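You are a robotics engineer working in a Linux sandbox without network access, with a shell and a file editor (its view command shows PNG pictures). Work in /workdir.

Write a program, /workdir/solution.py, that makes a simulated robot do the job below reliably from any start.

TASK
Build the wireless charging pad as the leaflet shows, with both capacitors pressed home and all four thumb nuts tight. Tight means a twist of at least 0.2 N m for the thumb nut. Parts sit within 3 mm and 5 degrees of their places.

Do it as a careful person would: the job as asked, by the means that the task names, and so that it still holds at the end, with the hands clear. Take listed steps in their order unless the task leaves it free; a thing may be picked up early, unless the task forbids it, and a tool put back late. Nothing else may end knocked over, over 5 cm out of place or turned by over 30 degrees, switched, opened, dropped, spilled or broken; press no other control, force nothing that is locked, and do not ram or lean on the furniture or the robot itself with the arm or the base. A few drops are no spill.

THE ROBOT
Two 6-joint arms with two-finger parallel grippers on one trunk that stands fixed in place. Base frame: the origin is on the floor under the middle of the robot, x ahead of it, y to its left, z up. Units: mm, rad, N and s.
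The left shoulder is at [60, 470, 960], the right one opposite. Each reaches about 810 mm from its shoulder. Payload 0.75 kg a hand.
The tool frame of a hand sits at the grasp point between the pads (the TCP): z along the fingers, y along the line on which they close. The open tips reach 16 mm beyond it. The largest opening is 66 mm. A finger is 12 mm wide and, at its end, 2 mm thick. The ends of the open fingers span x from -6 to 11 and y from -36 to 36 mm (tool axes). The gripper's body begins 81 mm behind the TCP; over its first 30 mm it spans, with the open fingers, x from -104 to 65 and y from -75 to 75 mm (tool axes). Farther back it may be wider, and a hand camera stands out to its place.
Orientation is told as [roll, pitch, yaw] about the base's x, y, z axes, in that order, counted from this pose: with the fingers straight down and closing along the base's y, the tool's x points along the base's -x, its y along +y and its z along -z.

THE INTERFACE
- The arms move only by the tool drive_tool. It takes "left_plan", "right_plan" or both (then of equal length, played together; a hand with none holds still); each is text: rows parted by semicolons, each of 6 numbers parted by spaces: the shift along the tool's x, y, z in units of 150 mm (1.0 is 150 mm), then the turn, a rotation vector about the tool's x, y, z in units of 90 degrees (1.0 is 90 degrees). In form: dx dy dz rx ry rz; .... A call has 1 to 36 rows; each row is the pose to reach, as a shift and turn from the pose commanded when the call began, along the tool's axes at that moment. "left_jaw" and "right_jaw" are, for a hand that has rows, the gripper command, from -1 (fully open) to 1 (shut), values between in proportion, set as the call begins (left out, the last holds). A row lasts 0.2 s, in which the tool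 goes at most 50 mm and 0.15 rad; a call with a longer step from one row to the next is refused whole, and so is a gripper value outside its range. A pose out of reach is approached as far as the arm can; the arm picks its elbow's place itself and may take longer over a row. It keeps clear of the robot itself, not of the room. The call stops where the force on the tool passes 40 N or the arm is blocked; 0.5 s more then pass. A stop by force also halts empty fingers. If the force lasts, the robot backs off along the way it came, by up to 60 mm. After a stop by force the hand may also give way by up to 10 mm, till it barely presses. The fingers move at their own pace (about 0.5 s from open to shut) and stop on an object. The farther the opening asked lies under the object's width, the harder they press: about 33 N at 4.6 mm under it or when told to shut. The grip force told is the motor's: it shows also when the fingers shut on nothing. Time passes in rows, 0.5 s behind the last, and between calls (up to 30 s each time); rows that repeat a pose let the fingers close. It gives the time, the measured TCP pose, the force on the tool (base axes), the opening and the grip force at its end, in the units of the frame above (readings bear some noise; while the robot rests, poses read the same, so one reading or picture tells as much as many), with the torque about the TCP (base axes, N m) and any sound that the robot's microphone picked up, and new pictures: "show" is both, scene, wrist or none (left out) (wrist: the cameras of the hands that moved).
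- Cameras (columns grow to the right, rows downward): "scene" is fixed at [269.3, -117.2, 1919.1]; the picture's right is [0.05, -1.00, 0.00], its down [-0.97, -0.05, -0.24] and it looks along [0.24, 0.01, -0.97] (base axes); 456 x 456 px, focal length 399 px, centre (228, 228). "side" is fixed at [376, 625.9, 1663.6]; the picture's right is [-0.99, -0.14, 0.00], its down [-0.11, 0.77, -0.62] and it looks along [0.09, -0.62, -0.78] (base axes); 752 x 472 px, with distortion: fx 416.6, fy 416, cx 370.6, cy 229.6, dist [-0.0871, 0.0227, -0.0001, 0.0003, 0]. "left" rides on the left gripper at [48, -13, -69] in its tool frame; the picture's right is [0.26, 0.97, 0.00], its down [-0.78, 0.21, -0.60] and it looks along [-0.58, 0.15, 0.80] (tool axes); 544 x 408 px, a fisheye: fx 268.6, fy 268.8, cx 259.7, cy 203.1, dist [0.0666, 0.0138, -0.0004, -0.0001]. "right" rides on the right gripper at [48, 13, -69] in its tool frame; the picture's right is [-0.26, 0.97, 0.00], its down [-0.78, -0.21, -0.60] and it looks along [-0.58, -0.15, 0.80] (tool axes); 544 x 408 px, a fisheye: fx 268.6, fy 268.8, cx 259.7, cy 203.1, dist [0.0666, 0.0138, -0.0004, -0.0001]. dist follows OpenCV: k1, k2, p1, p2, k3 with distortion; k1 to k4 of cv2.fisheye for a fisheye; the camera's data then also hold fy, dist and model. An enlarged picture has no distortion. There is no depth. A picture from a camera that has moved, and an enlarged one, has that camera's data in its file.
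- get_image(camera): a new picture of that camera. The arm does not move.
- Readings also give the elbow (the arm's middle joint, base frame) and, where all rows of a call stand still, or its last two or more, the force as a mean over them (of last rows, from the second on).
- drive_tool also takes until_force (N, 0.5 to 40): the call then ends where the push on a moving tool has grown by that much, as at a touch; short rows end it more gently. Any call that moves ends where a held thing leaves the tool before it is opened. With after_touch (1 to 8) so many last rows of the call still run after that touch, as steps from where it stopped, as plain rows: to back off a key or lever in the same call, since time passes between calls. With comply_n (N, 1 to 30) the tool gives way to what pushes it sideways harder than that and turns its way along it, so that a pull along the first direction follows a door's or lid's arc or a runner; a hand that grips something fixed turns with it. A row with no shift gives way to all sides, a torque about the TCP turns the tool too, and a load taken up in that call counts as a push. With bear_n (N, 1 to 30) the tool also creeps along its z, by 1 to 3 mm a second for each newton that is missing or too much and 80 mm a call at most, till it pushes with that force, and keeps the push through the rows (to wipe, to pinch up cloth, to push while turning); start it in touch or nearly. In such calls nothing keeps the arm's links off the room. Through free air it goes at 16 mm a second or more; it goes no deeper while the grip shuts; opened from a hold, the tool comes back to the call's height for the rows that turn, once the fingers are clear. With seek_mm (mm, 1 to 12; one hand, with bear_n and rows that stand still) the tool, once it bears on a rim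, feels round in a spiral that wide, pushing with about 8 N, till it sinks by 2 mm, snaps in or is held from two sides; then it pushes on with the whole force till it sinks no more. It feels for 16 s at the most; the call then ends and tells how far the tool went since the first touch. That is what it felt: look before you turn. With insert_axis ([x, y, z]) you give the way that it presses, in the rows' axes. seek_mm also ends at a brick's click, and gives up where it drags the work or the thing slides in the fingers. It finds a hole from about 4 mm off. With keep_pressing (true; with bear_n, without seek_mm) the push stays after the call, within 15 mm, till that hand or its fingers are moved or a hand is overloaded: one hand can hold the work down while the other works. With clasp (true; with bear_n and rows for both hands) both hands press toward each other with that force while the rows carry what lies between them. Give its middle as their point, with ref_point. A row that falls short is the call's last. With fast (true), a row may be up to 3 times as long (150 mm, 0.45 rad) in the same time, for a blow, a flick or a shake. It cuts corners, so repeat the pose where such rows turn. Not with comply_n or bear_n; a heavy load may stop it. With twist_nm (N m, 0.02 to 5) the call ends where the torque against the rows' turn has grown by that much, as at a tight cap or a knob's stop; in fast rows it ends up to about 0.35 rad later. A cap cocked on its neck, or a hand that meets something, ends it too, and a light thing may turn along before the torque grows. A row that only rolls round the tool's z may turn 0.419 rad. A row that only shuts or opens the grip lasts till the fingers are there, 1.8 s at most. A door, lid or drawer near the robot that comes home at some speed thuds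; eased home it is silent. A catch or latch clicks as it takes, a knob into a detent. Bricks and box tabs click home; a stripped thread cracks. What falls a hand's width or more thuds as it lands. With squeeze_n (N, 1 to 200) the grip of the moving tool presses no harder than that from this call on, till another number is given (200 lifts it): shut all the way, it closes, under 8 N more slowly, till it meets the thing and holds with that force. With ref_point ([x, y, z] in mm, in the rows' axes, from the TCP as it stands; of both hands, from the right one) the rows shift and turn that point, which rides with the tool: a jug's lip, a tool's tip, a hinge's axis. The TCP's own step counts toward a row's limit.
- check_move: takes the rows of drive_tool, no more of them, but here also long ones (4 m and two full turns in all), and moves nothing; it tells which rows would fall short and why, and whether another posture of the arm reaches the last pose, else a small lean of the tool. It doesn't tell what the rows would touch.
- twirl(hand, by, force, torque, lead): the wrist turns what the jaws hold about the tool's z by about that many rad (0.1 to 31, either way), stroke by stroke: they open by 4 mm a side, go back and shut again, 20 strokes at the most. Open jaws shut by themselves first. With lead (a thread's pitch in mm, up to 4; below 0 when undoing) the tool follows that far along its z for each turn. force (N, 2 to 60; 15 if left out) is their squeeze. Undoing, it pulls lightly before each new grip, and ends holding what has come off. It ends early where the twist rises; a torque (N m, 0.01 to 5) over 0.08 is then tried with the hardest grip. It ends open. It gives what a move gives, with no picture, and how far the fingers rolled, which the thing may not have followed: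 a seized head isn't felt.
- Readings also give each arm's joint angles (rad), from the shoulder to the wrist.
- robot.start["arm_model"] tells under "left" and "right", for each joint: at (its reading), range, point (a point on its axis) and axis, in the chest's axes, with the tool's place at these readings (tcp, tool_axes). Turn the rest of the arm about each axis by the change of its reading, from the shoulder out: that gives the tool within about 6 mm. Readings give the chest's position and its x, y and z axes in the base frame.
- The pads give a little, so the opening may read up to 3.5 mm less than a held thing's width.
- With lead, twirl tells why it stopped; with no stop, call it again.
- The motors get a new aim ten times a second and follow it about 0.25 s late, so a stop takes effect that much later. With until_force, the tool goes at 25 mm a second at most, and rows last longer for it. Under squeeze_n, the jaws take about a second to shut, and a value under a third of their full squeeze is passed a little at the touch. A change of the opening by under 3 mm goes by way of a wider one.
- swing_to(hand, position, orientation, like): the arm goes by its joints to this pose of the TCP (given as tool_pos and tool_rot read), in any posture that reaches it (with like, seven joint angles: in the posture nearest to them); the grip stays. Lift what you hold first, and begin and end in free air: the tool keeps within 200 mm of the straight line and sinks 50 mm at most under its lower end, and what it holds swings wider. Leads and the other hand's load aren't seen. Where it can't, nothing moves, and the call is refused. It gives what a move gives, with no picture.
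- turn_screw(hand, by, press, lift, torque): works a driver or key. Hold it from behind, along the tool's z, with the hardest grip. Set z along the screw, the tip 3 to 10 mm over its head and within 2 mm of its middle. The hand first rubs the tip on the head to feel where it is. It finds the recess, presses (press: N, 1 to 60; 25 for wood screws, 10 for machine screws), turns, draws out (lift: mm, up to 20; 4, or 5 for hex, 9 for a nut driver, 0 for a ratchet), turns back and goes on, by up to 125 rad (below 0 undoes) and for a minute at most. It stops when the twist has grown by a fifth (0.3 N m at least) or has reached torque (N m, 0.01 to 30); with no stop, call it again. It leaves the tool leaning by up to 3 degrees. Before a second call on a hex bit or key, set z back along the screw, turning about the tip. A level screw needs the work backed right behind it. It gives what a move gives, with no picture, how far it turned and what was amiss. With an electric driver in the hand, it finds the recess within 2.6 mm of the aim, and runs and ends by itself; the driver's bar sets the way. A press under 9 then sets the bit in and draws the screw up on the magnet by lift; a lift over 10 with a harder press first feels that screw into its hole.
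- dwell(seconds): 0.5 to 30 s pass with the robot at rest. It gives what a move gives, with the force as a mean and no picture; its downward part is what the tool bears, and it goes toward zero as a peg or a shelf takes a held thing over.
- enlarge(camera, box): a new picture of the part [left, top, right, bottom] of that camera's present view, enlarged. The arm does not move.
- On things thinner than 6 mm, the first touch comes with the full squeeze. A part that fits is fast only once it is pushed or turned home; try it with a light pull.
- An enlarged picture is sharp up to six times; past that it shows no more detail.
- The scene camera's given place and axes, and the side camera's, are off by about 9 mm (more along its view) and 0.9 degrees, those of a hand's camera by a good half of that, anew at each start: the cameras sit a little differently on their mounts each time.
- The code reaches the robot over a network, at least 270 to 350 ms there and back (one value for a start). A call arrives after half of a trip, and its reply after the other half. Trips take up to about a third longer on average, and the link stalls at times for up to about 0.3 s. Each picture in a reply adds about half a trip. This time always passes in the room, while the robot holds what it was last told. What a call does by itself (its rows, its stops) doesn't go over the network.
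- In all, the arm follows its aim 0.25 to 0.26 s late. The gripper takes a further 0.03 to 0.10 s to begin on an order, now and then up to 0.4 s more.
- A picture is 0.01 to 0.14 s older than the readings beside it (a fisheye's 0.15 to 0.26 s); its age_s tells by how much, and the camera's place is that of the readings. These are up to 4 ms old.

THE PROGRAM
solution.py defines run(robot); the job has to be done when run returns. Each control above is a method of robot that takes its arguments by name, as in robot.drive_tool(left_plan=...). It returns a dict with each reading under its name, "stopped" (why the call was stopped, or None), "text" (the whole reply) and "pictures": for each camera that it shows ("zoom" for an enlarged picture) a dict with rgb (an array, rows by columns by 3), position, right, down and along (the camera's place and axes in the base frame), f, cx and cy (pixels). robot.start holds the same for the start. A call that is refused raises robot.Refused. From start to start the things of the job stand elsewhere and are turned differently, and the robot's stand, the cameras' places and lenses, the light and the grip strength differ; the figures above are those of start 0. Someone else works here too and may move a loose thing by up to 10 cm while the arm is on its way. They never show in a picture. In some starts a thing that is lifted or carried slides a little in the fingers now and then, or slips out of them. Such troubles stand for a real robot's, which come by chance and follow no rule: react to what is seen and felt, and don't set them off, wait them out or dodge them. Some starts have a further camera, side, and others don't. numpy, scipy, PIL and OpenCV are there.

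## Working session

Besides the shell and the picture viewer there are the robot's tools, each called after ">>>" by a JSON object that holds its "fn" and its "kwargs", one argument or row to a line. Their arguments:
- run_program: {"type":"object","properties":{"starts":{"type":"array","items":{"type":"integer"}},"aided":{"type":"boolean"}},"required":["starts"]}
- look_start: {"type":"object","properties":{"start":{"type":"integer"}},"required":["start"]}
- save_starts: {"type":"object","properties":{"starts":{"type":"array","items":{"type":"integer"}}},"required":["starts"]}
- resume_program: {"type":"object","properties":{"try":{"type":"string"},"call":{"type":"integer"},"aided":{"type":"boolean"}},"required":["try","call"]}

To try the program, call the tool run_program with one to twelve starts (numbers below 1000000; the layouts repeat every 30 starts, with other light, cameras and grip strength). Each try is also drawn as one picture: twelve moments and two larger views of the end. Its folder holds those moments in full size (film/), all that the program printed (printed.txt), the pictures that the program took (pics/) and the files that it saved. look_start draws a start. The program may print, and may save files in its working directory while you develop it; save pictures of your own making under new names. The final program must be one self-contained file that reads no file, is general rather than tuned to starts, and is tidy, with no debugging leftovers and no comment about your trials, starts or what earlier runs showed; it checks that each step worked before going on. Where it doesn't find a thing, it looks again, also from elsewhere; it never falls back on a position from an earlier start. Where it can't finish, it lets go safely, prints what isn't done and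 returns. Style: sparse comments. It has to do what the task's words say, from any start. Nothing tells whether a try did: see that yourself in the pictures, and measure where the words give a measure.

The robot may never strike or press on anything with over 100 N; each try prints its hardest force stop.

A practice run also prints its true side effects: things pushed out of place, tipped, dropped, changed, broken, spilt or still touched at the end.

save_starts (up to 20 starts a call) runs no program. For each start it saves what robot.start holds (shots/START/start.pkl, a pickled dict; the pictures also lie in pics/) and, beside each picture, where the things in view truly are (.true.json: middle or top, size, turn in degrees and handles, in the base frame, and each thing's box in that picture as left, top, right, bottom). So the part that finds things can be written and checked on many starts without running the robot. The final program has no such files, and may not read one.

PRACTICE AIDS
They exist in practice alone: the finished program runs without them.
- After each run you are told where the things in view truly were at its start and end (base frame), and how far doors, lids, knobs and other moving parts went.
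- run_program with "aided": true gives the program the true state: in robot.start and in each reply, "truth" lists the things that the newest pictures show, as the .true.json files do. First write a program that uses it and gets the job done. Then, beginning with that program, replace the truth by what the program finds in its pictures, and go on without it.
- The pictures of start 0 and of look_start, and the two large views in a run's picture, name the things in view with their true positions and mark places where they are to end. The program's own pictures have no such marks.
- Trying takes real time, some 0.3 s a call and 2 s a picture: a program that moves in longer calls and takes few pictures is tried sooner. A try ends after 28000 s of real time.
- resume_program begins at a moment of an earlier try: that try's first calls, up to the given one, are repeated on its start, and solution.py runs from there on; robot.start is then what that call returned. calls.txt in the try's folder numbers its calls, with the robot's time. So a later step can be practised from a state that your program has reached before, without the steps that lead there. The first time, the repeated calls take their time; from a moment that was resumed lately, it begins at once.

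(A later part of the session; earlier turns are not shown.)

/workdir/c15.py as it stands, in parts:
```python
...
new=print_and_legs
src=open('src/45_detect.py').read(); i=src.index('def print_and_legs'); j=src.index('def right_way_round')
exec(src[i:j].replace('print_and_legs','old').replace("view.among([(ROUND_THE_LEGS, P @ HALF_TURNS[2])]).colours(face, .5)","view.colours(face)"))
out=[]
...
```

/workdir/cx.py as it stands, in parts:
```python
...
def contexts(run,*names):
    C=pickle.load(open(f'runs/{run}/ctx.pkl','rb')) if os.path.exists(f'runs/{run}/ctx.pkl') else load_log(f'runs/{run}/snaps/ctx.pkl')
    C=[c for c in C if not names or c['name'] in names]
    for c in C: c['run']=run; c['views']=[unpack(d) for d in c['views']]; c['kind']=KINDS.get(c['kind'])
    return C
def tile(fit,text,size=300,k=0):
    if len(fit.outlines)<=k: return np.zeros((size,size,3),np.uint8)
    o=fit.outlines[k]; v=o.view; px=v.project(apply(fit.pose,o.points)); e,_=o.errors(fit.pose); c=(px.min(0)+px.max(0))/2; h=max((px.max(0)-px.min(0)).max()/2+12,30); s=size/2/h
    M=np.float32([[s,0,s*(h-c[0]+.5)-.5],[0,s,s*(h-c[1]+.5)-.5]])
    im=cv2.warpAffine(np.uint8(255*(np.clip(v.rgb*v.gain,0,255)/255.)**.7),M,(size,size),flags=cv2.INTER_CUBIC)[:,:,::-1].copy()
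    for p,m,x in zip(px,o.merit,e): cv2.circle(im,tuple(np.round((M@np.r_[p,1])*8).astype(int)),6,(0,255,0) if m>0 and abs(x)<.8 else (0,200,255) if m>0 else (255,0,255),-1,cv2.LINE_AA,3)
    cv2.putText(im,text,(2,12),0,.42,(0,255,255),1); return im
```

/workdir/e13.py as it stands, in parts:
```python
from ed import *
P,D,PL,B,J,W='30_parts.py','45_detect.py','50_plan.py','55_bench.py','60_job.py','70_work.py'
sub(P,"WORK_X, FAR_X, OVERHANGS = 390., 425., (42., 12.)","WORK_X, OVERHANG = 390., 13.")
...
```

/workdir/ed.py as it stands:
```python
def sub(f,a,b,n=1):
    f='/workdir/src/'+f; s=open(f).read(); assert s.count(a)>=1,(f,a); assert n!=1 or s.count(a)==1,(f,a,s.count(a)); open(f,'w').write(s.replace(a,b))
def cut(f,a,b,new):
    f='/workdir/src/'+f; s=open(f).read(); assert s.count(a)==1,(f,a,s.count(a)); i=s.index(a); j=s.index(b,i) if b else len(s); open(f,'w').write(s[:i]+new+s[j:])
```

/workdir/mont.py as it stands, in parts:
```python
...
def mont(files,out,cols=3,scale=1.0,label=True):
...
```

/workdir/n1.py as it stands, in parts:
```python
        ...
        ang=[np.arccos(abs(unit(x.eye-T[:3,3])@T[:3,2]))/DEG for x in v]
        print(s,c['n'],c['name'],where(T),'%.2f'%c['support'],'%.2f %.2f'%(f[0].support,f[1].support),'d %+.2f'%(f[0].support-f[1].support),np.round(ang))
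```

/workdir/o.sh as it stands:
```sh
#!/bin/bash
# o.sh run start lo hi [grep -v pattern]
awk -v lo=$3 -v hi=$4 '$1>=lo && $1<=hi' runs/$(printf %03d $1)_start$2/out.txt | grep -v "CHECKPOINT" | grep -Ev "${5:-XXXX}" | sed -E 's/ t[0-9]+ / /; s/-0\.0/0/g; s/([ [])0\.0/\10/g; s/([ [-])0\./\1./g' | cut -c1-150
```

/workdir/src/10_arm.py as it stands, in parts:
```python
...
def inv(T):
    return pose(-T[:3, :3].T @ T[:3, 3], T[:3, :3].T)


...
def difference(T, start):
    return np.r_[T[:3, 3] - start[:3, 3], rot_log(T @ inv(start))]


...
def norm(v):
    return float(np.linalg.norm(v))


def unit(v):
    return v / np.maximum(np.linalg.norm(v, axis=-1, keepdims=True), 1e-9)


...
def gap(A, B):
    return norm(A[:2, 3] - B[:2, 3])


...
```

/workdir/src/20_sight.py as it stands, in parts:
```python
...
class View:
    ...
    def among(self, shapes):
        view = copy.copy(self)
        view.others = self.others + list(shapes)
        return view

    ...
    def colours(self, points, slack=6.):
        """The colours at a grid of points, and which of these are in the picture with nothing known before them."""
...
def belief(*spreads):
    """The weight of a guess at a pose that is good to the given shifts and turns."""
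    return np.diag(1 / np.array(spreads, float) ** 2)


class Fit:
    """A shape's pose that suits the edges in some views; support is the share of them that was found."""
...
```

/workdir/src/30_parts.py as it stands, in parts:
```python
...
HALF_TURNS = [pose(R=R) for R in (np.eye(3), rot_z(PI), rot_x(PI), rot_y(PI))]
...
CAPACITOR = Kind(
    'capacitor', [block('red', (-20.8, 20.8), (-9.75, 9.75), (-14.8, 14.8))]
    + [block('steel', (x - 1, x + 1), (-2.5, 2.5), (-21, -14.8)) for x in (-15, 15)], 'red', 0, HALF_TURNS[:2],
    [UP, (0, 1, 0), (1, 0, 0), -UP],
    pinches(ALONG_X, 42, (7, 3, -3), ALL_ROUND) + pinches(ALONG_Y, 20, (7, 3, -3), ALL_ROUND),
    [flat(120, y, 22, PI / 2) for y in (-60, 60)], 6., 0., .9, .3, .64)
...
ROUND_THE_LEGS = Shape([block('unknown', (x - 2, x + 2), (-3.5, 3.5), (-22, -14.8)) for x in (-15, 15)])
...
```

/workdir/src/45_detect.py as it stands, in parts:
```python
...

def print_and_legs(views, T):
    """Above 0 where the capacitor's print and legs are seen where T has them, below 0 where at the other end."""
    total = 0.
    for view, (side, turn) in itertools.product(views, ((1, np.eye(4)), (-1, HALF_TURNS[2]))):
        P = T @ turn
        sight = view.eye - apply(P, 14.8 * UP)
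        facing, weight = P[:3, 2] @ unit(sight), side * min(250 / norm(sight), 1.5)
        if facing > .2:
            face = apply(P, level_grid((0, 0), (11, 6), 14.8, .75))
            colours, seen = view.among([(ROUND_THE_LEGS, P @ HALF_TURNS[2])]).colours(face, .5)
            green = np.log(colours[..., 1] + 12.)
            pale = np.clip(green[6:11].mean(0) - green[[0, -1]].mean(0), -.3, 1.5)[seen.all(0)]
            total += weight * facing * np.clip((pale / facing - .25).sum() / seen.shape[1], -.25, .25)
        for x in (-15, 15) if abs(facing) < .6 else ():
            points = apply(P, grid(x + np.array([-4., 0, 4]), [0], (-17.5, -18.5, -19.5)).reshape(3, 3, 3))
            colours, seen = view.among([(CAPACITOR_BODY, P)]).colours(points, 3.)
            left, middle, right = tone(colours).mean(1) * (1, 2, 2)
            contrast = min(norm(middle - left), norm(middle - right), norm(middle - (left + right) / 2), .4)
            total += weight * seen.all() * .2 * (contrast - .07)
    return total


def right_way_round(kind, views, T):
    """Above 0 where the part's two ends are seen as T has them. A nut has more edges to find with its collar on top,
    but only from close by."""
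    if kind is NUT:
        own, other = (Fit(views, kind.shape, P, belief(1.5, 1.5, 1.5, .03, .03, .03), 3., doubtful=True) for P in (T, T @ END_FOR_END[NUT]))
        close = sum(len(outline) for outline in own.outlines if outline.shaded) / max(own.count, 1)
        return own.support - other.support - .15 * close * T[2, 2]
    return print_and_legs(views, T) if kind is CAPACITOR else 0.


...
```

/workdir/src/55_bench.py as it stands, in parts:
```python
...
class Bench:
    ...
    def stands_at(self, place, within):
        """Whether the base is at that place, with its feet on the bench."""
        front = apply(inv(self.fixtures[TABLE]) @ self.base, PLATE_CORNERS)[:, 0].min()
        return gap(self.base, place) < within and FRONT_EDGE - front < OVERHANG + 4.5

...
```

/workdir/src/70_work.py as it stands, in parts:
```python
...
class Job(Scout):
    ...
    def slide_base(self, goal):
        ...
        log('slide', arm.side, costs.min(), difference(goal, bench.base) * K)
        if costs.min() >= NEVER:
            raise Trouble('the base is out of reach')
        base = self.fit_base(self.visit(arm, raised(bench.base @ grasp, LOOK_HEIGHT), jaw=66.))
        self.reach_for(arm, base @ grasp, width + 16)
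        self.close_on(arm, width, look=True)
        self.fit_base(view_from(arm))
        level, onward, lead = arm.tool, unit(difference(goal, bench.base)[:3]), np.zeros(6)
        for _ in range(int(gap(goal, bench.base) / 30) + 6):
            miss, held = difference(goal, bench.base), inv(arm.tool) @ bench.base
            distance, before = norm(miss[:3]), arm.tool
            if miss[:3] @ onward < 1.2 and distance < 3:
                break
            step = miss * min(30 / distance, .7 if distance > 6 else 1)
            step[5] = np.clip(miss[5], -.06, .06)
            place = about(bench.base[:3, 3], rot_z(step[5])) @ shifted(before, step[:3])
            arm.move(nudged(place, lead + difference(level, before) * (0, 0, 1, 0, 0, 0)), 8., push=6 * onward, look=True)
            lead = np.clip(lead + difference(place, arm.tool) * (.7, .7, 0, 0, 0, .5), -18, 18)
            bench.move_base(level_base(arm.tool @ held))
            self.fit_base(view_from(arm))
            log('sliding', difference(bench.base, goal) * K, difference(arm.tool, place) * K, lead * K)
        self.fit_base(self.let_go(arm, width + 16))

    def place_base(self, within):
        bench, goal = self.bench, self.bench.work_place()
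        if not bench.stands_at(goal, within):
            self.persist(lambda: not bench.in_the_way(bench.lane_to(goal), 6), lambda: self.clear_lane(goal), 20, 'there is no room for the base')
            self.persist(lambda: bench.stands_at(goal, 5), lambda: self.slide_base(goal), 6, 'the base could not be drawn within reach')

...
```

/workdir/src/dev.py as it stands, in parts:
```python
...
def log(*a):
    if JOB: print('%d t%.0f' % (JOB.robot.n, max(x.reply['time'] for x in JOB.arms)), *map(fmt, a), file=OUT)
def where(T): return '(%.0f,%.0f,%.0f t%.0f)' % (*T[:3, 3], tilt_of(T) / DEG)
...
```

```bash
cd /workdir && export OMP_NUM_THREADS=1 && cat > c16.py <<'EOF'
exec(open('cx.py').read())
new=print_and_legs
src=open('src/45_detect.py').read(); i=src.index('def print_and_legs'); j=src.index('def right_way_round')
exec(src[i:j].replace('print_and_legs','old').replace("view.among([(ROUND_THE_LEGS, P @ HALF_TURNS[2])]).colours(face, .5)","view.colours(face)"))
ims=[]
for c in contexts('026_start0','refit'):
    if c['kind'] is CAPACITOR:
        fit=Fit(c['views'],CAPACITOR.shape,c['pose'],belief(1,1,.3,.004,.004,.03),3.,doubtful=True)
        for k,v in enumerate(c['views']):
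            s=unit(v.eye-c['pose'][:3,3])@c['pose'][:3,2]
            ims.append(tile(fit,'%d f%.2f r%.2f o%.2f'%(c['n'],s,new([v],c['pose']),old([v],c['pose'])),300,k))
mont(ims,'v/a.png',4)
EOF
python3 c16.py; ./o.sh 26 0 30 104 'home|base |reached|lower|skew|shut|down|held|slid' | grep -E "capac" | cut -c1-140
```

```text
32 found capacitor .86/1.56 (490,328,766 t0) .83/1.52 (646,378,761 t0)
91 routes capacitor [8.5 9.2]
91 carry capacitor l(490,328,766 t0) w42 l0 q1.44 g9 -> l(403,118,761 t0) w42 l0 q1.23 g9 stop
92 refit capacitor .83 226 True [-.2 -.4 -.2 .1 .1 0] .34
104 refit capacitor .91 226 True [.2 -.2 -.4 0 .2 .3] .35
104 routes capacitor [4.9 9.2]
104 carry capacitor r(404,117,761 t0) w20 l30 q0.65 g9 -> r(569,-87,773 t0) w20 l30 q0.65 g9 seat
```

View /workdir/v/a.png

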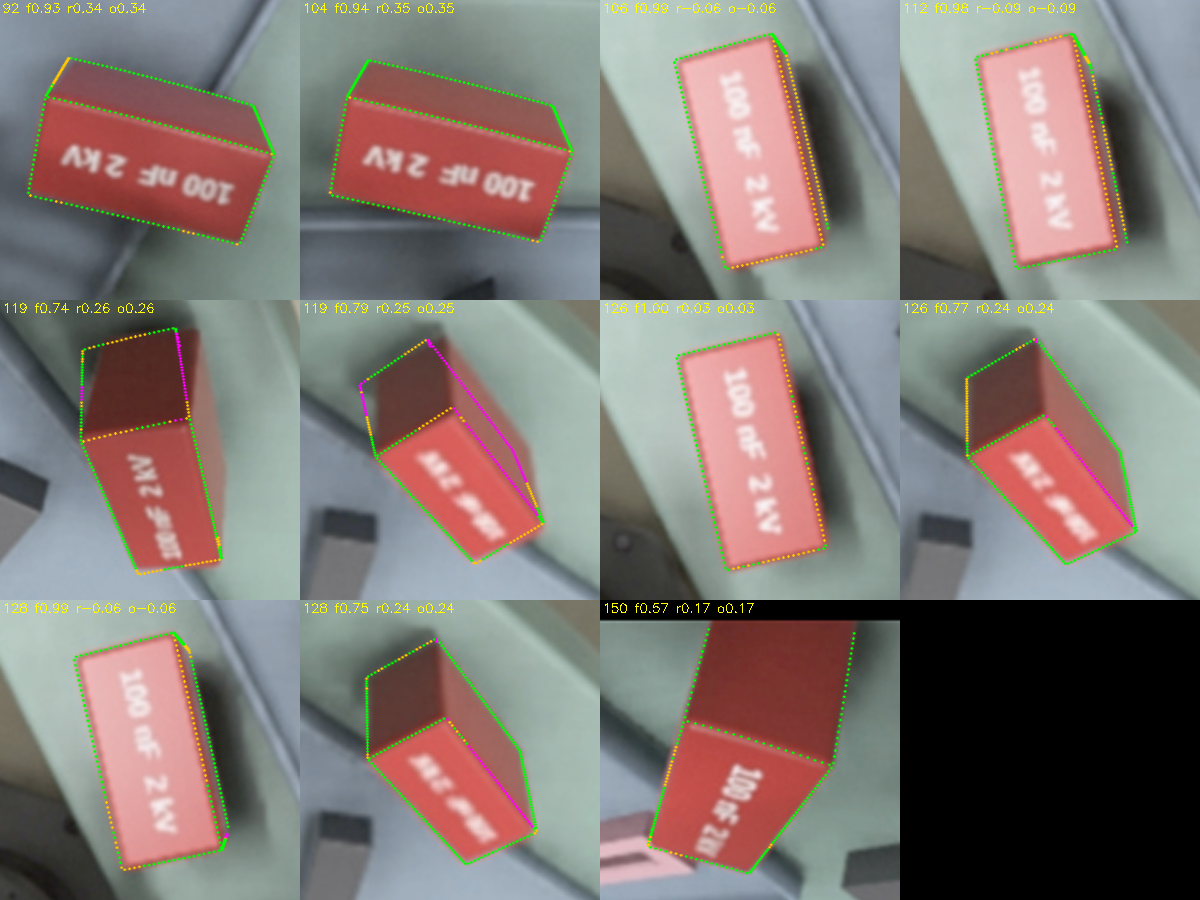

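```bash
cd /workdir && export OMP_NUM_THREADS=1 && cp src/45_detect.py v/45_old.py && python3 - <<'EOF'
from ed import *
D,W='45_detect.py','70_work.py'
sub(D,"""            green = np.log(colours[..., 1] + 12.)
            pale = np.clip(green[6:11].mean(0) - green[[0, -1]].mean(0), -.3, 1.5)[seen.all(0)]
""","""            red, green = np.log(colours[..., 0] + 12.), np.log(colours[..., 1] + 12.)
            redness = np.clip((red - green)[[0, -1]].mean(0), .3, 1)
            pale = np.clip((green[6:11].mean(0) - green[[0, -1]].mean(0)) / redness, -.3, 1.5)[seen.all(0)]
""")
sub(W,"""        for _ in range(int(gap(goal, bench.base) / 30) + 6):
            miss, held = difference(goal, bench.base), inv(arm.tool) @ bench.base
            distance, before = norm(miss[:3]), arm.tool
            if miss[:3] @ onward < 1.2 and distance < 3:
                break
            step = miss * min(30 / distance, .7 if distance > 6 else 1)
""","""        for _ in range(int(gap(goal, bench.base) / 30) + 10):
            miss, held, before = difference(goal, bench.base), inv(arm.tool) @ bench.base, arm.tool
            if miss[:3] @ onward < 2.2:
                break
            step = miss * min(30 / norm(miss[:3]), .65)
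""")
sub(W,"push=6 * onward, look=True)","push=3.5 * onward, look=True)")
sub(W,"(.7, .7, 0, 0, 0, .5), -18, 18)","(.7, .7, 0, 0, 0, .5), -30, 30)")
sub(W,"bench.stands_at(goal, 5)","bench.stands_at(goal, 7)")
EOF
cat > c15.py <<'EOF'
exec(open('cx.py').read())
new=print_and_legs
src=open('v/45_old.py').read(); i=src.index('def print_and_legs'); j=src.index('def right_way_round')
exec(src[i:j].replace('print_and_legs','old'))
out=[]
for run in sorted(glob.glob('runs/02[346]_*')):
    run=run[5:]
    for c in contexts(run,'refit','inspect'):
        if c['kind'] is CAPACITOR and c['support']>.6:
            out.append((new(c['views'],c['pose']),old(c['views'],c['pose']),run,c['n'],c['name'],where(c['pose']),len(c['views'])))
out.sort(); print(len(out)); seen=set()
for o in out:
    key=(o[2],o[5][:6],round(o[0],1))
    if (o[0]<.09 or o[1]<.05) and key not in seen: seen.add(key); print('%.2f %.2f'%o[:2],*o[2:])
print(np.percentile([o[0] for o in out],[10,25,50,75]),np.percentile([o[1] for o in out],[10,25,50,75]))
EOF
python3 c15.py; ./o.sh 26 10 33 60 'home|base |lower|skew|down' | cut -c1-140; grep -E "cover|capac|==" v/d5b.txt | paste - - - | awk '{$1=$1};1' | cut -c1-150
```

```text
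200
-1.03 -1.03 023_start19 171 inspect (507,-49,772 t1) 5
-0.68 -0.68 023_start5 263 refit (525,71,772 t177) 3
-0.42 -0.42 023_start19 168 inspect (507,-48,772 t1) 2
-0.36 -0.36 023_start19 144 refit (324,5,772 t0) 1
-0.21 -0.24 023_start19 134 refit (367,472,749 t90) 1
-0.12 -0.12 023_start26 154 refit (669,438,758 t102) 3
-0.11 -0.11 024_start55 373 refit (426,-409,760 t90) 2
-0.04 -0.04 024_start58 336 refit (473,401,755 t90) 1
-0.03 -0.03 024_start55 308 refit (426,-409,761 t90) 1
-0.02 -0.02 024_start58 325 refit (762,299,755 t116) 2
-0.01 -0.01 023_start15 100 refit (401,365,755 t90) 1
0.01 0.01 023_start5 144 refit (426,-276,755 t90) 1
0.01 -0.07 024_start58 303 refit (763,300,754 t113) 2
0.03 0.03 023_start13 126 refit (425,-406,749 t90) 1
0.03 0.03 023_start5 142 refit (425,-276,755 t90) 1
0.03 0.03 023_start9 113 refit (376,291,755 t90) 1
0.03 0.03 023_start5 112 refit (424,234,755 t90) 1
0.03 0.03 023_start6 107 refit (473,332,755 t90) 1
0.04 0.04 023_start22 73 refit (426,219,755 t90) 1
0.04 0.04 024_start55 295 refit (350,-84,761 t90) 1
0.06 0.09 023_start13 112 refit (395,7,761 t90) 1
0.36 -0.01 024_start43 372 refit (481,386,766 t0) 1
0.37 -0.09 026_start0 112 refit (404,117,761 t0) 1
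0.37 -0.02 024_start56 315 refit (478,322,766 t0) 1
0.37 0.04 024_start48 245 refit (396,291,766 t0) 1
0.37 0.02 024_start41 307 refit (300,112,761 t0) 1
0.37 0.04 024_start44 204 refit (428,453,766 t0) 1
[-0.1   0.12  0.35  0.61] [-0.1   0.07  0.29  0.58]
33 refit thumb nut .65 206 True [0 .3 .1 0 0 0] 
35 reached [-1.2 .1 .2 0 .1 .1]
36 shut 23.70 of 24.70 32.80
36 held .87/0.58 191 px 1.2 NEW [1.3 .1 -2.4 .1 .2 .4] w 23.7
38 held .89/0.88 186 px .5  [-.3 0 .5 0 -.3 .7] w 23.5
43 refit thumb nut .70 207 True [1.0 .9 .2 0 0 0] 
43 carry thumb nut l(373,67,747 t0) w25 l0 q1.11 g9 -> l(431,336,752 t0) w25 l0 q1.70 g9 stop
45 refit thumb nut .63 198 True [0 .2 .1 0 0 0] 
47 reached [-.6 .5 0 0 .1 .1]
48 shut 00 of 24.70 25.30
48 TROUBLE the jaws did not close on what was meant
50 carry thumb nut l(373,67,747 t0) w25 l7 q0.94 g9 -> l(431,336,752 t0) w25 l8 q1.58 g9 stop
51 refit thumb nut 02 194 True [-3.9 9.8 0 0 0 0] 
54 found thumb nut .69/1.67 (399,128,747 t0)
54 carry spacer l(354,115,760 t0) w16 l0 q1.39 g9 -> l(431,336,765 t0) w16 l0 q1.70 g9 stop
55 refit spacer .92 213 True [-.5 -.3 .1 0 0 0] 
58 reached [-.7 1.6 -1.2 .4 .1 .1]
59 shut 14.80 of 16 32.80
59 held .70/0.70 124 px .5 NEW [.5 -.2 -.9 -.2 -.1 .9] w 14.8
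== 023_start0 capacitor lw20l52q0.61 . rw20l30q0.61 cover rw50l18q0.82
== 021_start10 capacitor lw20l15q0.76 . rw20l38q0.64 cover rw16l30q0.88
== 021_start15 capacitor lw20l0q1.06 . . lw20l0q1.63 cover rw16l24q0.74
== 021_start16 capacitor lw20l15q0.94 lw20l37q0.75 cover rw16l24q0.84
== 021_start19 capacitor lw20l15q0.72 . rw20l30q0.87 cover rw16l12q0.87
== 021_start2 capacitor lw20l15q0.80 . rw20l37q0.90 cover rw16l12q0.81
== 021_start3 capacitor lw20l23q0.72 . rw20l22q0.88 cover rw50l6q0.87
== 021_start4 capacitor lw20l15q0.80 lw20l37q0.62 cover rw50l48q0.62
== 021_start7 capacitor lw20l22q0.83 . rw20l23q0.85 cover rw16l12q0.91
== 021_start8 capacitor lw20l30q0.90 . rw20l23q0.83 cover rw16l12q0.92
== 021_start9 capacitor lw20l30q0.77 . . rw20l22q0.95 cover rw50l6q0.92
== 023_start22 capacitor . lw20l23q0.74 . . rw20l30q0.75 cover rw50l18q0.78
== 023_start26 capacitor lw20l45q0.61 . lw20l22q0.80 cover rw50l48q0.61
== 023_start5 capacitor rw42l15q0.60 . lw20l30q0.80 cover rw50l18q0.86
== 024_start31 capacitor lw20l7q0.89 lw20l37q0.75 cover rw16l24q0.79
== 024_start41 capacitor lw20l30q0.84 . . rw20l22q0.93 cover rw50l6q0.90
== 024_start42 capacitor lw20l23q0.95 lw20l38q0.67 cover rw50l30q0.62
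== 024_start44 capacitor lw20l8q0.80 . rw20l30q0.64 cover rw16l24q0.83
== 024_start47 capacitor lw20l23q0.91 lw20l38q0.62 cover rw16l30q0.88
== 024_start48 capacitor lw20l22q0.86 . rw20l30q0.88 cover rw16l12q0.87
== 024_start50 capacitor lw20l7q0.82 lw20l30q0.62 cover rw16l24q0.79
== 024_start54 capacitor lw20l22q0.83 . rw20l30q0.90 cover rw16l12q0.92
== 024_start58 base to (459,126,751 t0) in way ['capacitor', 'thumb nut', 'spacer'] capacitor lw20l15q0.71 . lw42l37q0.77
cover rw50l48q0.60
```

```bash
cd /workdir && ls && wc -l src/*.py && cat build.sh && cat ed.py
```

```text
__pycache__
build.sh
c1.py
c10.py
c11.py
c12.py
c13.py
c14.py
c15.py
c16.py
c2.py
c3.py
c4.py
c5.py
c6.py
c7.py
c8.py
c9.py
caps.pkl
cx.py
d1.py
d2.py
d3.py
d4.py
d5.py
d6.py
d7.py
e1.py
e10.py
e11.py
e12.py
e13.py
e2.py
e3.py
e4.py
e5.py
e6.py
e7.py
e8.py
e9.py
ed.py
f1.py
f2.py
f3.py
g1.py
g2.py
g3.py
geo.py
h1.py
ins.pkl
j1.py
kin.py
lg.py
lint.py
m1.py
mont.py
n1.py
n2.py
n3.py
o.sh
off.py
old
p0.py
p1.py
p2.py
p3.py
pics
pl.py
q1.py
q2.py
q3.py
q4.py
rp.py
runs
s1.py
s2.py
s3.py
s4.py
shots
sn.py
solution.py
src
st.py
start0
t.py
t1.py
t10.py
t11.py
t12.py
t2.py
t3.py
t4.py
t5.py
t6.py
t7.py
t8.py
t9.py
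tw.py
u1.py
u10.py
u11.py
u12.py
u13.py
u14.py
u2.py
u3.py
u4.py
u5.py
u6.py
u7.py
u8.py
u9.py
v
x11.py
x12.py
x13.py
x14.py
x15.py
x7.py
xlib.py
   369 src/10_arm.py
   291 src/20_sight.py
   145 src/30_parts.py
    62 src/35_relief.py
    87 src/40_find.py
   265 src/45_detect.py
   154 src/50_plan.py
   141 src/55_bench.py
   245 src/60_job.py
   457 src/70_work.py
    94 src/dev.py
  2310 total
#!/bin/bash
# dev build: build.sh ['extra python line' | file ...]
cd /workdir; cat src/[1-9]*.py src/dev.py > solution.py
for x in "$@"; do if [ -f "$x" ]; then cat "$x"; else echo "$x"; fi >> solution.py; done
python3 -m py_compile solution.py
def sub(f,a,b,n=1):
    f='/workdir/src/'+f; s=open(f).read(); assert s.count(a)>=1,(f,a); assert n!=1 or s.count(a)==1,(f,a,s.count(a)); open(f,'w').write(s.replace(a,b))
def cut(f,a,b,new):
    f='/workdir/src/'+f; s=open(f).read(); assert s.count(a)==1,(f,a,s.count(a)); i=s.index(a); j=s.index(b,i) if b else len(s); open(f,'w').write(s[:i]+new+s[j:])
```

```bash
cd /workdir && cat src/70_work.py
```

```text
# ---------------------------------------------------------------- the job

LOOK_HEIGHT, HOVER = 45., 4.
SLIP_ANGLES = [[0], [-6, -3], [3, 6], range(-24, -8, 3), range(9, 25, 3)]


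class Grip:
    """A part in a hand: the hold in which it was taken, its pose in the tool's frame, and by how much the camera misjudges that."""

    def __init__(self, part, hold, held):
        self.arm, self.part, self.hold, self.held = hold.arm, part, hold, held
        self.skew, self.seen = np.eye(4), False

    def tool_for(self, T):
        return T @ inv(self.held)

    def lost(self):
        return self.arm.width < self.hold.width - 6

    def learn_skew(self, fit, eye):
        """While the part still rests, its height and pitch are better known than they can be seen."""
        tool, spread = self.arm.tool, np.array([.3, .003] if self.part.flat else [.6, .012])
        sight, pitch = np.r_[unit(apply(tool, PINCH) - eye), 0, 0, 0], np.r_[0, 0, 0, tool[:3, 1]]
        doubt = np.linalg.inv(fit.weight) + np.outer(sight, sight) + np.outer(pitch, pitch) * 1e-4
        known = np.array([np.r_[UP, 0, 0, 0], pitch])
        miss = known @ difference(self.hold.part, fit.pose)
        if abs(miss[0]) < 3 and abs(miss[1]) < .055:
            step = doubt @ known.T @ np.linalg.solve(known @ doubt @ known.T + np.diag(spread ** 2), miss)
            self.skew = inv(tool) @ nudged(fit.pose, step) @ inv(fit.pose) @ tool
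            log('skew', miss * (1, 57.3), step * K)


class Target:
    """Where a seat truly lies, about the place at which it is seen, going by the tries that missed it.
    It tends to lie a little short of that along the line of sight."""

    SPOTS = grid(steps_to(3.1, .3), steps_to(3.1, .3), [0])

    def __init__(self, kind, sight):
        off = self.SPOTS + sight * (1, 1, 0) * (1. if kind.round else .35)
        self.slack, self.odds = kind.slack, np.exp(-(off ** 2).sum(1) / .6 + .7 * (off @ unit(sight * (1, 1, 0))) ** 2)

    def missed_at(self, miss):
        self.odds *= np.clip(np.linalg.norm(self.SPOTS[:, :2] - miss[:2], axis=1) / self.slack - .35, .1, 1)

    def best(self):
        distances = np.linalg.norm(self.SPOTS - self.SPOTS[:, None], axis=2)
        return self.SPOTS[(np.exp(-(distances / self.slack) ** 2) @ self.odds).argmax()]


class Job(Scout):
    def __init__(self, robot):
        super().__init__(robot)
        self.grip, self.shaken = None, False

    def reach_for(self, arm, tool, opening):
        for _ in range(3):
            arm.home_in(raised(tool, 22), 22, jaw=opening)
            if gap(arm.tool, tool) < 1.3:
                break
        arm.sink(arm.tool[2, 3] - tool[2, 3])
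        if arm.tool[2, 3] - tool[2, 3] > 1.3:
            arm.sink(min(arm.tool[2, 3] - tool[2, 3], 3))
        log('reached', difference(arm.tool, tool) * K)
        if not alike(arm.tool, tool, 5., .06):
            raise Trouble('the fingers met something')

    def close_on(self, arm, width, squeeze=200, **options):
        arm.set_jaws(0., squeeze_n=squeeze, **options)
        log('shut', arm.width, 'of', width, arm.reply[arm.side + '_grip_force'])
        if not -3.2 < arm.width - width < 1.5:
            raise Trouble('the jaws did not close on what was meant')

    def let_go(self, arm, opening):
        arm.relax()
        arm.load, self.grip = 0., None
        arm.set_jaws(opening)
        arm.rise(55, look=True)
        return view_from(arm)

    def side_view(self, arm, part, tool):
        """A look at the part from well aside of where the camera is with the tool in that pose; at a lying capacitor, from one end."""
        point = part.pose[:3, 3]
        poses = np.array([looking_at(arm, point, 175, turn, high=0.) for turn in steps_to(2.1, .3)])
        sights = unit((np.array([tool, *poses]) @ arm.mount)[:, :3, 3] - point)
        roll = np.abs(arm.joints_for(poses)[:, 5] - arm.joints_for(tool)[5])
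        end_on = np.minimum(np.abs(sights[1:] @ part.pose[:3, 2]), .5) * (part.kind is CAPACITOR)
        return self.look_from(arm, poses[(strain(arm, poses) + 12 * np.maximum(sights[1:] @ sights[0], .78) + .3 * roll - 16 * end_on).argmin()])

    def approach(self, part, hold):
        """Looks at a part from over its grasp. False if the grasp has to be planned anew."""
        arm, before, over = hold.arm, part.pose, within_reach(hold.arm.side, raised(hold.tool, LOOK_HEIGHT))
        plain = part.flat and (part.kind is not CAPACITOR or abs(before[2, 2]) > .9)
        views = [] if plain else [self.side_view(arm, part, over)]
        if not self.refit(part, [self.visit(arm, over, jaw=66.)] + views):
            return False
        after = part.kind.nearest(part.pose, before)
        hold.part, hold.tool = (after @ inv(before) @ T for T in (hold.part, hold.tool))
        return alike(after, before, 3., .1)

    def take(self, part, hold):
        """False if the part turned over as the jaws closed."""
        arm = hold.arm
        part.misses.append(hold.tool)
        self.reach_for(arm, hold.tool, hold.opening)
        held = inv(arm.tool) @ hold.part
        held[1, 3] = (inv(hold.tool) @ hold.part)[1, 3]
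        self.close_on(arm, hold.width, look=True)
        self.grip, arm.clicked = Grip(part, hold, held), False
        if self.fit_held(resting=True) < part.kind.sure - .06 * len(part.misses):
            self.find_again(part, [self.let_go(arm, hold.opening)])
            return False
        part.misses.pop()
        arm.load = part.kind.weight
        arm.rise(LOOK_HEIGHT)
        self.check_grip()
        return True

    def check_grip(self):
        grip = self.grip
        if grip.lost():
            raise Trouble('a %s slipped out of the hand' % grip.part.kind.name)
        grip.part.pose = grip.arm.tool @ grip.held

    def fit_held(self, resting=False):
        """Sees how the part sits in the hand, and tells how well that suits the picture."""
        self.check_grip()
        grip = self.grip
        arm, part, kind, seen = grip.arm, grip.part, grip.part.kind, inv(grip.skew) @ grip.held
        tool, view, guess = arm.tool, view_from(arm).among(self.bench.shapes(part, BACKDROP, STAND)), arm.tool @ seen
        axes, spin = np.kron(np.eye(2), tool[:3, :3]), np.r_[0, 0, 0, guess[:3, 2]] * .06 * (kind.round or kind is COIL)
        prior = np.linalg.inv(axes @ np.diag([1.2, .3, 1.2, .008, .05, .008]) ** 2 @ axes.T + np.outer(spin, spin))
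        fit = Fit([view], kind.shape, guess, prior, 4., doubtful=True)
        to_beat = fit.support + .12
        for angles in SLIP_ANGLES if fit.support < .72 else ():
            slips = [difference(tool @ shifted(about(PINCH - 4 * UP, rot_y(a * DEG)), (x, 0, z)) @ seen, guess)
                     for x, z, a in grid(steps_to(7.5, 1.5), steps_to(7.5, 1.5), angles)]
            other = Fit([view], kind.shape, roughly(view, kind.shape, guess, slips), prior, 5., doubtful=True)
            if other.support > to_beat:
                fit, to_beat = other, other.support + .03
        still = Fit([view], kind.shape, guess, prior * 400, 3., doubtful=True)
        shift = np.linalg.norm(view.project(apply(fit.pose, kind.shape.points)) - view.project(apply(guess, kind.shape.points)), axis=1)
        changed = resting or not grip.seen or np.mean(shift ** 2) > 1.2 and fit.support > still.support + .12
        log('held %.2f/%.2f' % (fit.support, still.support), fit.count, 'px %.1f' % np.mean(shift ** 2) ** .5, 'NEW' if changed else '', difference(inv(tool) @ fit.pose, seen) * K, 'w %.1f' % arm.width)
        snap('held', fit, kind, guess, [view], tool=tool)
        if changed and fit.support > .35:
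            if resting:
                grip.learn_skew(fit, view.eye)
            grip.held, grip.seen = grip.skew @ inv(tool) @ fit.pose, True
            part.pose = tool @ grip.held
        return fit.support

    def hold_at(self, places, prices=0.):
        """The best way to bring the held part to one of some places, or None."""
        grip = self.grip
        ways = Ways([grip.arm], self.bench.relief(grip.part), grip.part.kind, places, inv(grip.held)[None], np.array([grip.hold.width]))
        costs = ways.cost[:, 0, 0] + prices
        return ways.hold(costs.argmin(), 0, 0) if costs.min(initial=NEVER) < NEVER else None

    def set_down(self, hold):
        grip = self.grip
        arm, part = grip.arm, grip.part
        self.visit(arm, raised(grip.tool_for(hold.part), 28), grip)
        self.fit_held()
        goal = grip.tool_for(hold.part)
        arm.home_in(raised(goal, 6), 6)
        arm.sink(arm.tool[2, 3] - goal[2, 3] + 2)
        log('down', difference(arm.tool, goal) * K)
        part.pose, part.misses = shifted(hold.part, (arm.tool - goal)[:3, 3] * (1, 1, 0)), []
        part.flat = part.flat or not alike(hold.part, grip.hold.part, 3., .1)
        self.refit(part, [self.let_go(arm, hold.opening)])

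    def set_aside(self):
        """Sets the held part down wherever there is room, or else where it was."""
        arm, part = self.grip.arm, self.grip.part
        spots = [lambda p, easy=easy: stretch(arm, p, easy) + np.linalg.norm(p - part.pose[:3, 3], axis=1) / 250 for easy in (400., 520.)]
        self.set_down(self.hold_at(*parking_places(self.bench.relief(part), self.bench.surfaces(), part.kind, spots, 5)) or self.grip.hold)

    def sight_seat(self, seat):
        """From the newest picture: the tool's pose for the held part in its seat."""
        self.fit_held()
        return self.grip.tool_for(self.fit_base(view_from(self.grip.arm)) @ seat)

    def line_up(self, seat, offset):
        """Brings the held part just over its seat."""
        arm, kind = self.grip.arm, self.grip.part.kind
        goal = self.sight_seat(seat)
        for attempt in range(4):
            arm.home_in(shifted(goal, offset + UP * (kind.entry + HOVER)), min(kind.entry, 12) + HOVER, look=True)
            goal = self.sight_seat(seat)
            miss = difference(arm.tool, shifted(goal, offset))
            log('lined up', offset[:2], miss * K)
            if norm(miss[:2]) + abs(miss[5]) * kind.shape.radius * (not kind.round) < kind.slack + .1 * attempt and norm(miss[3:5]) < .03:
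                break
        return goal

    def lower(self, goal):
        """Lowers the held part step by step. Tells whether it went in, and how far off it was as it met the seat."""
        arm, kind = self.grip.arm, self.grip.part.kind
        aimed = height = arm.tool[2, 3] - goal[2, 3]
        step, give, miss = height - kind.entry + 4.5, 2.5, difference(arm.tool, goal)
        while True:
            arm.sink(step)
            aimed, height = aimed - step, arm.tool[2, 3] - goal[2, 3]
            log('lower', aimed, difference(arm.tool, goal) * K, np.array(arm.reply[arm.side + '_wrist_force']))
            if height - aimed > give or aimed < kind.stop - 1 and height < kind.stop + .8:
                return height < kind.stop + 2, miss
            step, give = min(max(aimed - kind.stop + 1.5, 2.), 6. if height > kind.entry - 18 else 14.), 5.

    def press_home(self, goal):
        """As lower, for a capacitor: pushes it harder and harder till it clicks."""
        arm = self.grip.arm
        arm.sink(arm.tool[2, 3] - goal[2, 3] - 3.5)
        miss = difference(arm.tool, goal)
        for _ in range(7):
            log('press', difference(arm.tool, goal) * K, np.array(arm.reply[arm.side + '_wrist_force']))
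            if not arm.clicked:
                arm.push_harder(-2.5 * UP)
        return arm.clicked or arm.tool[2, 3] - goal[2, 3] < 2, miss

    def seat(self, hold, seat):
        """Puts the held part in its seat and looks whether it is."""
        grip, bench = self.grip, self.bench
        arm, part, kind = grip.arm, grip.part, grip.part.kind
        turned = seat @ kind.nearest(np.eye(4), inv(bench.base @ seat) @ hold.part)
        view = self.visit(arm, raised(grip.tool_for(bench.base @ turned), kind.entry + HOVER + 25), grip)
        target = Target(kind, unit(apply(arm.tool, PINCH) - view.eye))
        for _ in range(6):
            goal = self.line_up(turned, target.best())
            entered, miss = self.press_home(goal) if kind is CAPACITOR else self.lower(goal)
            if entered and not arm.clicked:
                arm.drive([arm.aim], look=True)
                goal = self.sight_seat(turned)
                log('in', difference(part.pose, goal @ grip.held) * K)
                entered = sits(kind, part.pose, goal @ grip.held, 3.5)
            if entered:
                part.pose, part.flat = arm.tool @ grip.held, False
                return self.inspect(part, self.let_go(arm, hold.opening))
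            target.missed_at(miss)
            arm.rise(goal[2, 3] + kind.entry + HOVER + 18 - arm.tool[2, 3], look=True)
        bench.misses.append(goal)
        self.set_aside()

    def inspect(self, part, view):
        views = [view, self.side_view(view.arm, part, view.arm.tool)]
        if not self.seen_in_seat(part, views, part.kind.sure):
            self.find_again(part, views)

    def carry(self, part, take, leave, seat=None):
        log('carry', part.kind.name, show(take), '->', show(leave), 'seat' if seat is not None else 'stop')
        if not (self.approach(part, take) and self.take(part, take)):
            return
        if not alike(self.grip.tool_for(leave.part), leave.tool, 3., .07):
            leave = self.hold_at([leave.part])
        if leave is None:
            self.set_aside()
        elif seat is None:
            self.set_down(leave)
        else:
            self.seat(leave, seat)

    def make_room(self, part):
        """Moves the nearest neighbour of a part that can't be taken."""
        bench = self.bench
        if self.refit(part, self.look_round(part.pose[:3, 3])) and bench.next_carry(self.arms, part.kind)[1] is None:
            near = [(Shape([rod('unknown', 0, 0, (120, 0), (120, 30))], 100.), flat(*part.pose[:2, 3], BENCH))]
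            for other in sorted(bench.loose(), key=lambda other: gap(other.pose, part.pose))[1:4]:
                take, leave = bench.carry_aside(self.arms, other, near)
                if take and gap(other.pose, part.pose) < 90 + other.kind.shape.radius:
                    return self.carry(other, take, leave)
            raise Trouble('a %s is out of reach' % part.kind.name)

    def recover(self):
        """After a mishap: empties the hand and lifts it."""
        for arm in self.arms:
            grip = self.grip if self.grip and self.grip.arm is arm else None
            holding = grip and not grip.lost() and not arm.clicked
            if grip and not holding:
                self.grip, arm.load, grip.part.pose = None, 0., arm.tool @ grip.held
            if not arm.parked:
                if not holding:
                    arm.set_jaws(min(arm.width + 10, 66.))
                arm.rise(70 if arm.tool[2, 3] < BENCH + 170 else 0)
            if not arm.synced:
                arm.sync()
            if holding:
                self.set_aside()
            elif grip:
                self.find_again(grip.part)
        if self.bench.lost:
            self.find_base_again()

    def persist(self, done, step, tries, what):
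        """Repeats a step until its work is done."""
        for left in range(tries, -1, -1):
            try:
                if self.shaken:
                    self.recover()
                    self.shaken = False
                if done():
                    return
                if overdue(self): break  # dev
                checkpoint(self)
                if left:
                    step()
            except (Trouble, self.robot.Refused, ValueError, np.linalg.LinAlgError) as trouble:
                log('TROUBLE', trouble if isinstance(trouble, Trouble) else traceback.format_exc())
                self.shaken = True
        raise Trouble(what)

    def clear_lane(self, goal):
        bench = self.bench
        lane = bench.lane_to(goal)
        for part in bench.in_the_way(lane, 6):
            take, leave = bench.carry_aside(self.arms, part, lane)
            if take:
                return self.carry(part, take, leave)
        self.make_room(part)

    def slide_base(self, goal):
        """Slides the base over the bench by its post, or by the coil's hub on that."""
        bench = self.bench
        grasps, width = (POST_GRASPS, 20.) if bench.free_seats(COIL) else (COIL.seats[0] @ COIL.grasps, COIL.widths[0])
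        room, _ = crowding(bench.relief(), bench.base @ grasps, np.full(len(grasps), width + 10))
        costs = np.array([room + strain(arm, bench.base @ grasps) + strain(arm, goal @ grasps) for arm in self.arms])
        which, best = np.unravel_index(costs.argmin(), costs.shape)
        arm, grasp = self.arms[which], grasps[best]
        log('slide', arm.side, costs.min(), difference(goal, bench.base) * K)
        if costs.min() >= NEVER:
            raise Trouble('the base is out of reach')
        base = self.fit_base(self.visit(arm, raised(bench.base @ grasp, LOOK_HEIGHT), jaw=66.))
        self.reach_for(arm, base @ grasp, width + 16)
        self.close_on(arm, width, look=True)
        self.fit_base(view_from(arm))
        level, onward, lead = arm.tool, unit(difference(goal, bench.base)[:3]), np.zeros(6)
        for _ in range(int(gap(goal, bench.base) / 30) + 10):
            miss, held, before = difference(goal, bench.base), inv(arm.tool) @ bench.base, arm.tool
            if miss[:3] @ onward < 2.2:
                break
            step = miss * min(30 / norm(miss[:3]), .65)
            step[5] = np.clip(miss[5], -.06, .06)
            place = about(bench.base[:3, 3], rot_z(step[5])) @ shifted(before, step[:3])
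            arm.move(nudged(place, lead + difference(level, before) * (0, 0, 1, 0, 0, 0)), 8., push=3.5 * onward, look=True)
            lead = np.clip(lead + difference(place, arm.tool) * (.7, .7, 0, 0, 0, .5), -30, 30)
            bench.move_base(level_base(arm.tool @ held))
            self.fit_base(view_from(arm))
            log('sliding', difference(bench.base, goal) * K, difference(arm.tool, place) * K, lead * K)
        self.fit_base(self.let_go(arm, width + 16))

    def place_base(self, within):
        bench, goal = self.bench, self.bench.work_place()
        if not bench.stands_at(goal, within):
            self.persist(lambda: not bench.in_the_way(bench.lane_to(goal), 6), lambda: self.clear_lane(goal), 20, 'there is no room for the base')
            self.persist(lambda: bench.stands_at(goal, 7), lambda: self.slide_base(goal), 6, 'the base could not be drawn within reach')

    def mount_next(self, kind):
        bench = self.bench
        slack = [part for part in bench.parts if part.kind is NUT and part.seat is not None and not part.tight]
        if slack:
            return self.tighten(slack[0])
        if not bench.loose(kind):
            return self.search(kind)
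        if any(part.kind is not kind for part in bench.on_base()):
            return self.clear_lane(bench.base)
        part, take, leave, seat = bench.next_carry(self.arms, kind)
        if take is None:
            self.make_room(part)
        else:
            self.carry(part, take, leave, seat)

    def sight_nut(self, nut, view):
        """The base as the view shows it, and how high the nut stands over its seat."""
        base = self.fit_base(view)
        seat, view, prior = base @ nut.seat, view.among(self.bench.shapes(nut)), belief(.05, .05, 3, .002, .002, .002)
        fit = Fit([view], NUT.shape, raised(seat, nut.height), prior, 5., doubtful=True)
        if fit.support < .6:
            fit = max((Fit([view], NUT.shape, raised(seat, z), prior, 5., doubtful=True) for z in (0, 3, 6)), key=lambda fit: fit.support)
        log('nut %.2f' % fit.support, fit.count, 'seen %.2f expected %.2f' % (fit.pose[2, 3] - seat[2, 3], nut.height))
        snap('nut', fit, NUT, seat, [view])
        height = fit.pose[2, 3] - seat[2, 3] if fit.support > .5 else nut.height
        nut.height += min(.2 * (height - nut.height), .1) * (fit.support > .6)
        return base, height

    def clinch(self, nut, arm, poses):
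        """Turns the nut with the hardest grip, on past where the twist has risen, so that the jaws slip. Gives the poses gone through."""
        self.close_on(arm, NUT_WIDTH)
        twists, high, k = [0.], [], 0
        while k < len(poses) - 1 and not nut.tight:
            ahead = poses[k + 1:k + (2 if max(twists[-2:]) > .17 else 3)]
            arm.follow(ahead)
            k += len(ahead)
            twists.append(np.dot(arm.reply[arm.side + '_moment'], arm.tool[:3, 2]) / arm.tool[2, 2])
            high += [k] * int(twists[-1] > .22)
            nut.tight = len(high) > 2 and k > high[0] + 5
        log('clinch', k, *['%d' % (100 * v) for v in twists[1:]], 'tight' * nut.tight, 'g %.0f' % arm.reply[arm.side + '_grip_force'], difference(arm.tool, poses[k]) * K)
        return poses[:k + 1]

    def tighten(self, nut):
        """Runs a nut down with a light grip, stroke by stroke, and clinches it."""
        arm, stroke = self.bench.best_stroke(self.arms, nut)
        pace, opening = 2 if stroke[0][2, 2] < -.99 else 1, NUT_WIDTH + 14
        log('tighten', arm.side, len(stroke), 'lean %.0f' % (np.arccos(min(-stroke[0][2, 2], 1)) / DEG))
        base, _ = self.sight_nut(nut, self.visit(arm, raised(self.bench.base @ stroke[0], LOOK_HEIGHT), jaw=66.))
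        self.reach_for(arm, base @ stroke[0], opening)
        for _ in range(4 + 8 * STEPS_A_TURN // len(stroke)):
            poses = [raised(T, -2 * PITCH * k / STEPS_A_TURN) for k, T in enumerate(base @ stroke)]
            if nut.height > .5:
                poses = poses[:int((nut.height - .25) / PITCH * STEPS_A_TURN)]
                nut.height -= PITCH * (len(poses) - 1) / STEPS_A_TURN
                arm.follow(poses[:1] * 3 + poses[::pace] + poses[-1:], jaw=NUT_WIDTH - 2.6, fast=True)
                log('spun', len(poses), difference(arm.tool, poses[-1]) * K, 'g %.0f' % arm.reply[arm.side + '_grip_force'])
            else:
                poses, nut.height = self.clinch(nut, arm, poses), 0.
            if nut.tight:
                break
            arm.follow(poses[-1:] * 2 + poses[::-1 - pace] + poses[:1], jaw=opening, fast=True, look=True)
            base, _ = self.sight_nut(nut, view_from(arm))
        clinched, nut.tight = nut.tight, False
        nut.tight = self.sight_nut(nut, self.let_go(arm, opening))[1] < 1.5 and clinched

    def build(self):
        bench = self.bench
        if not bench.fixtures:  # dev
            self.persist(lambda: all(arm.synced for arm in self.arms), lambda: [arm.sync() for arm in self.arms], 3, 'the arms do not move')
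        self.persist(lambda: bench.fixtures, self.get_bearings, 4, 'the base and the trays were not found')
        for kind in stages(self):
            if kind in (BAR, SPACER) and not bench.complete(kind):
                self.place_base(15)
            self.persist(lambda: bench.complete(kind), lambda: self.mount_next(kind), 10 + 8 * len(kind.seats), 'not every %s is fitted' % kind.name)

    def withdraw(self):
        """Leaves the hands empty and clear of the work."""
        for _ in range(3):
            try:
                if self.shaken:
                    self.recover()
                for arm in self.arms:
                    self.park(arm)
                return
            except (Trouble, self.robot.Refused) as trouble:
                log('TROUBLE', trouble)
                self.shaken, self.bench.lost = True, False
        print('Not done: the hands could not be withdrawn.')


def run(robot):
    job = resume(robot) or Job(Spy(robot))
    watch(job)
    try:
        job.build()
    except Trouble as trouble:
        print('Not done: %s.' % trouble)
    checkpoint(job)
    job.withdraw()
    log('END')
```

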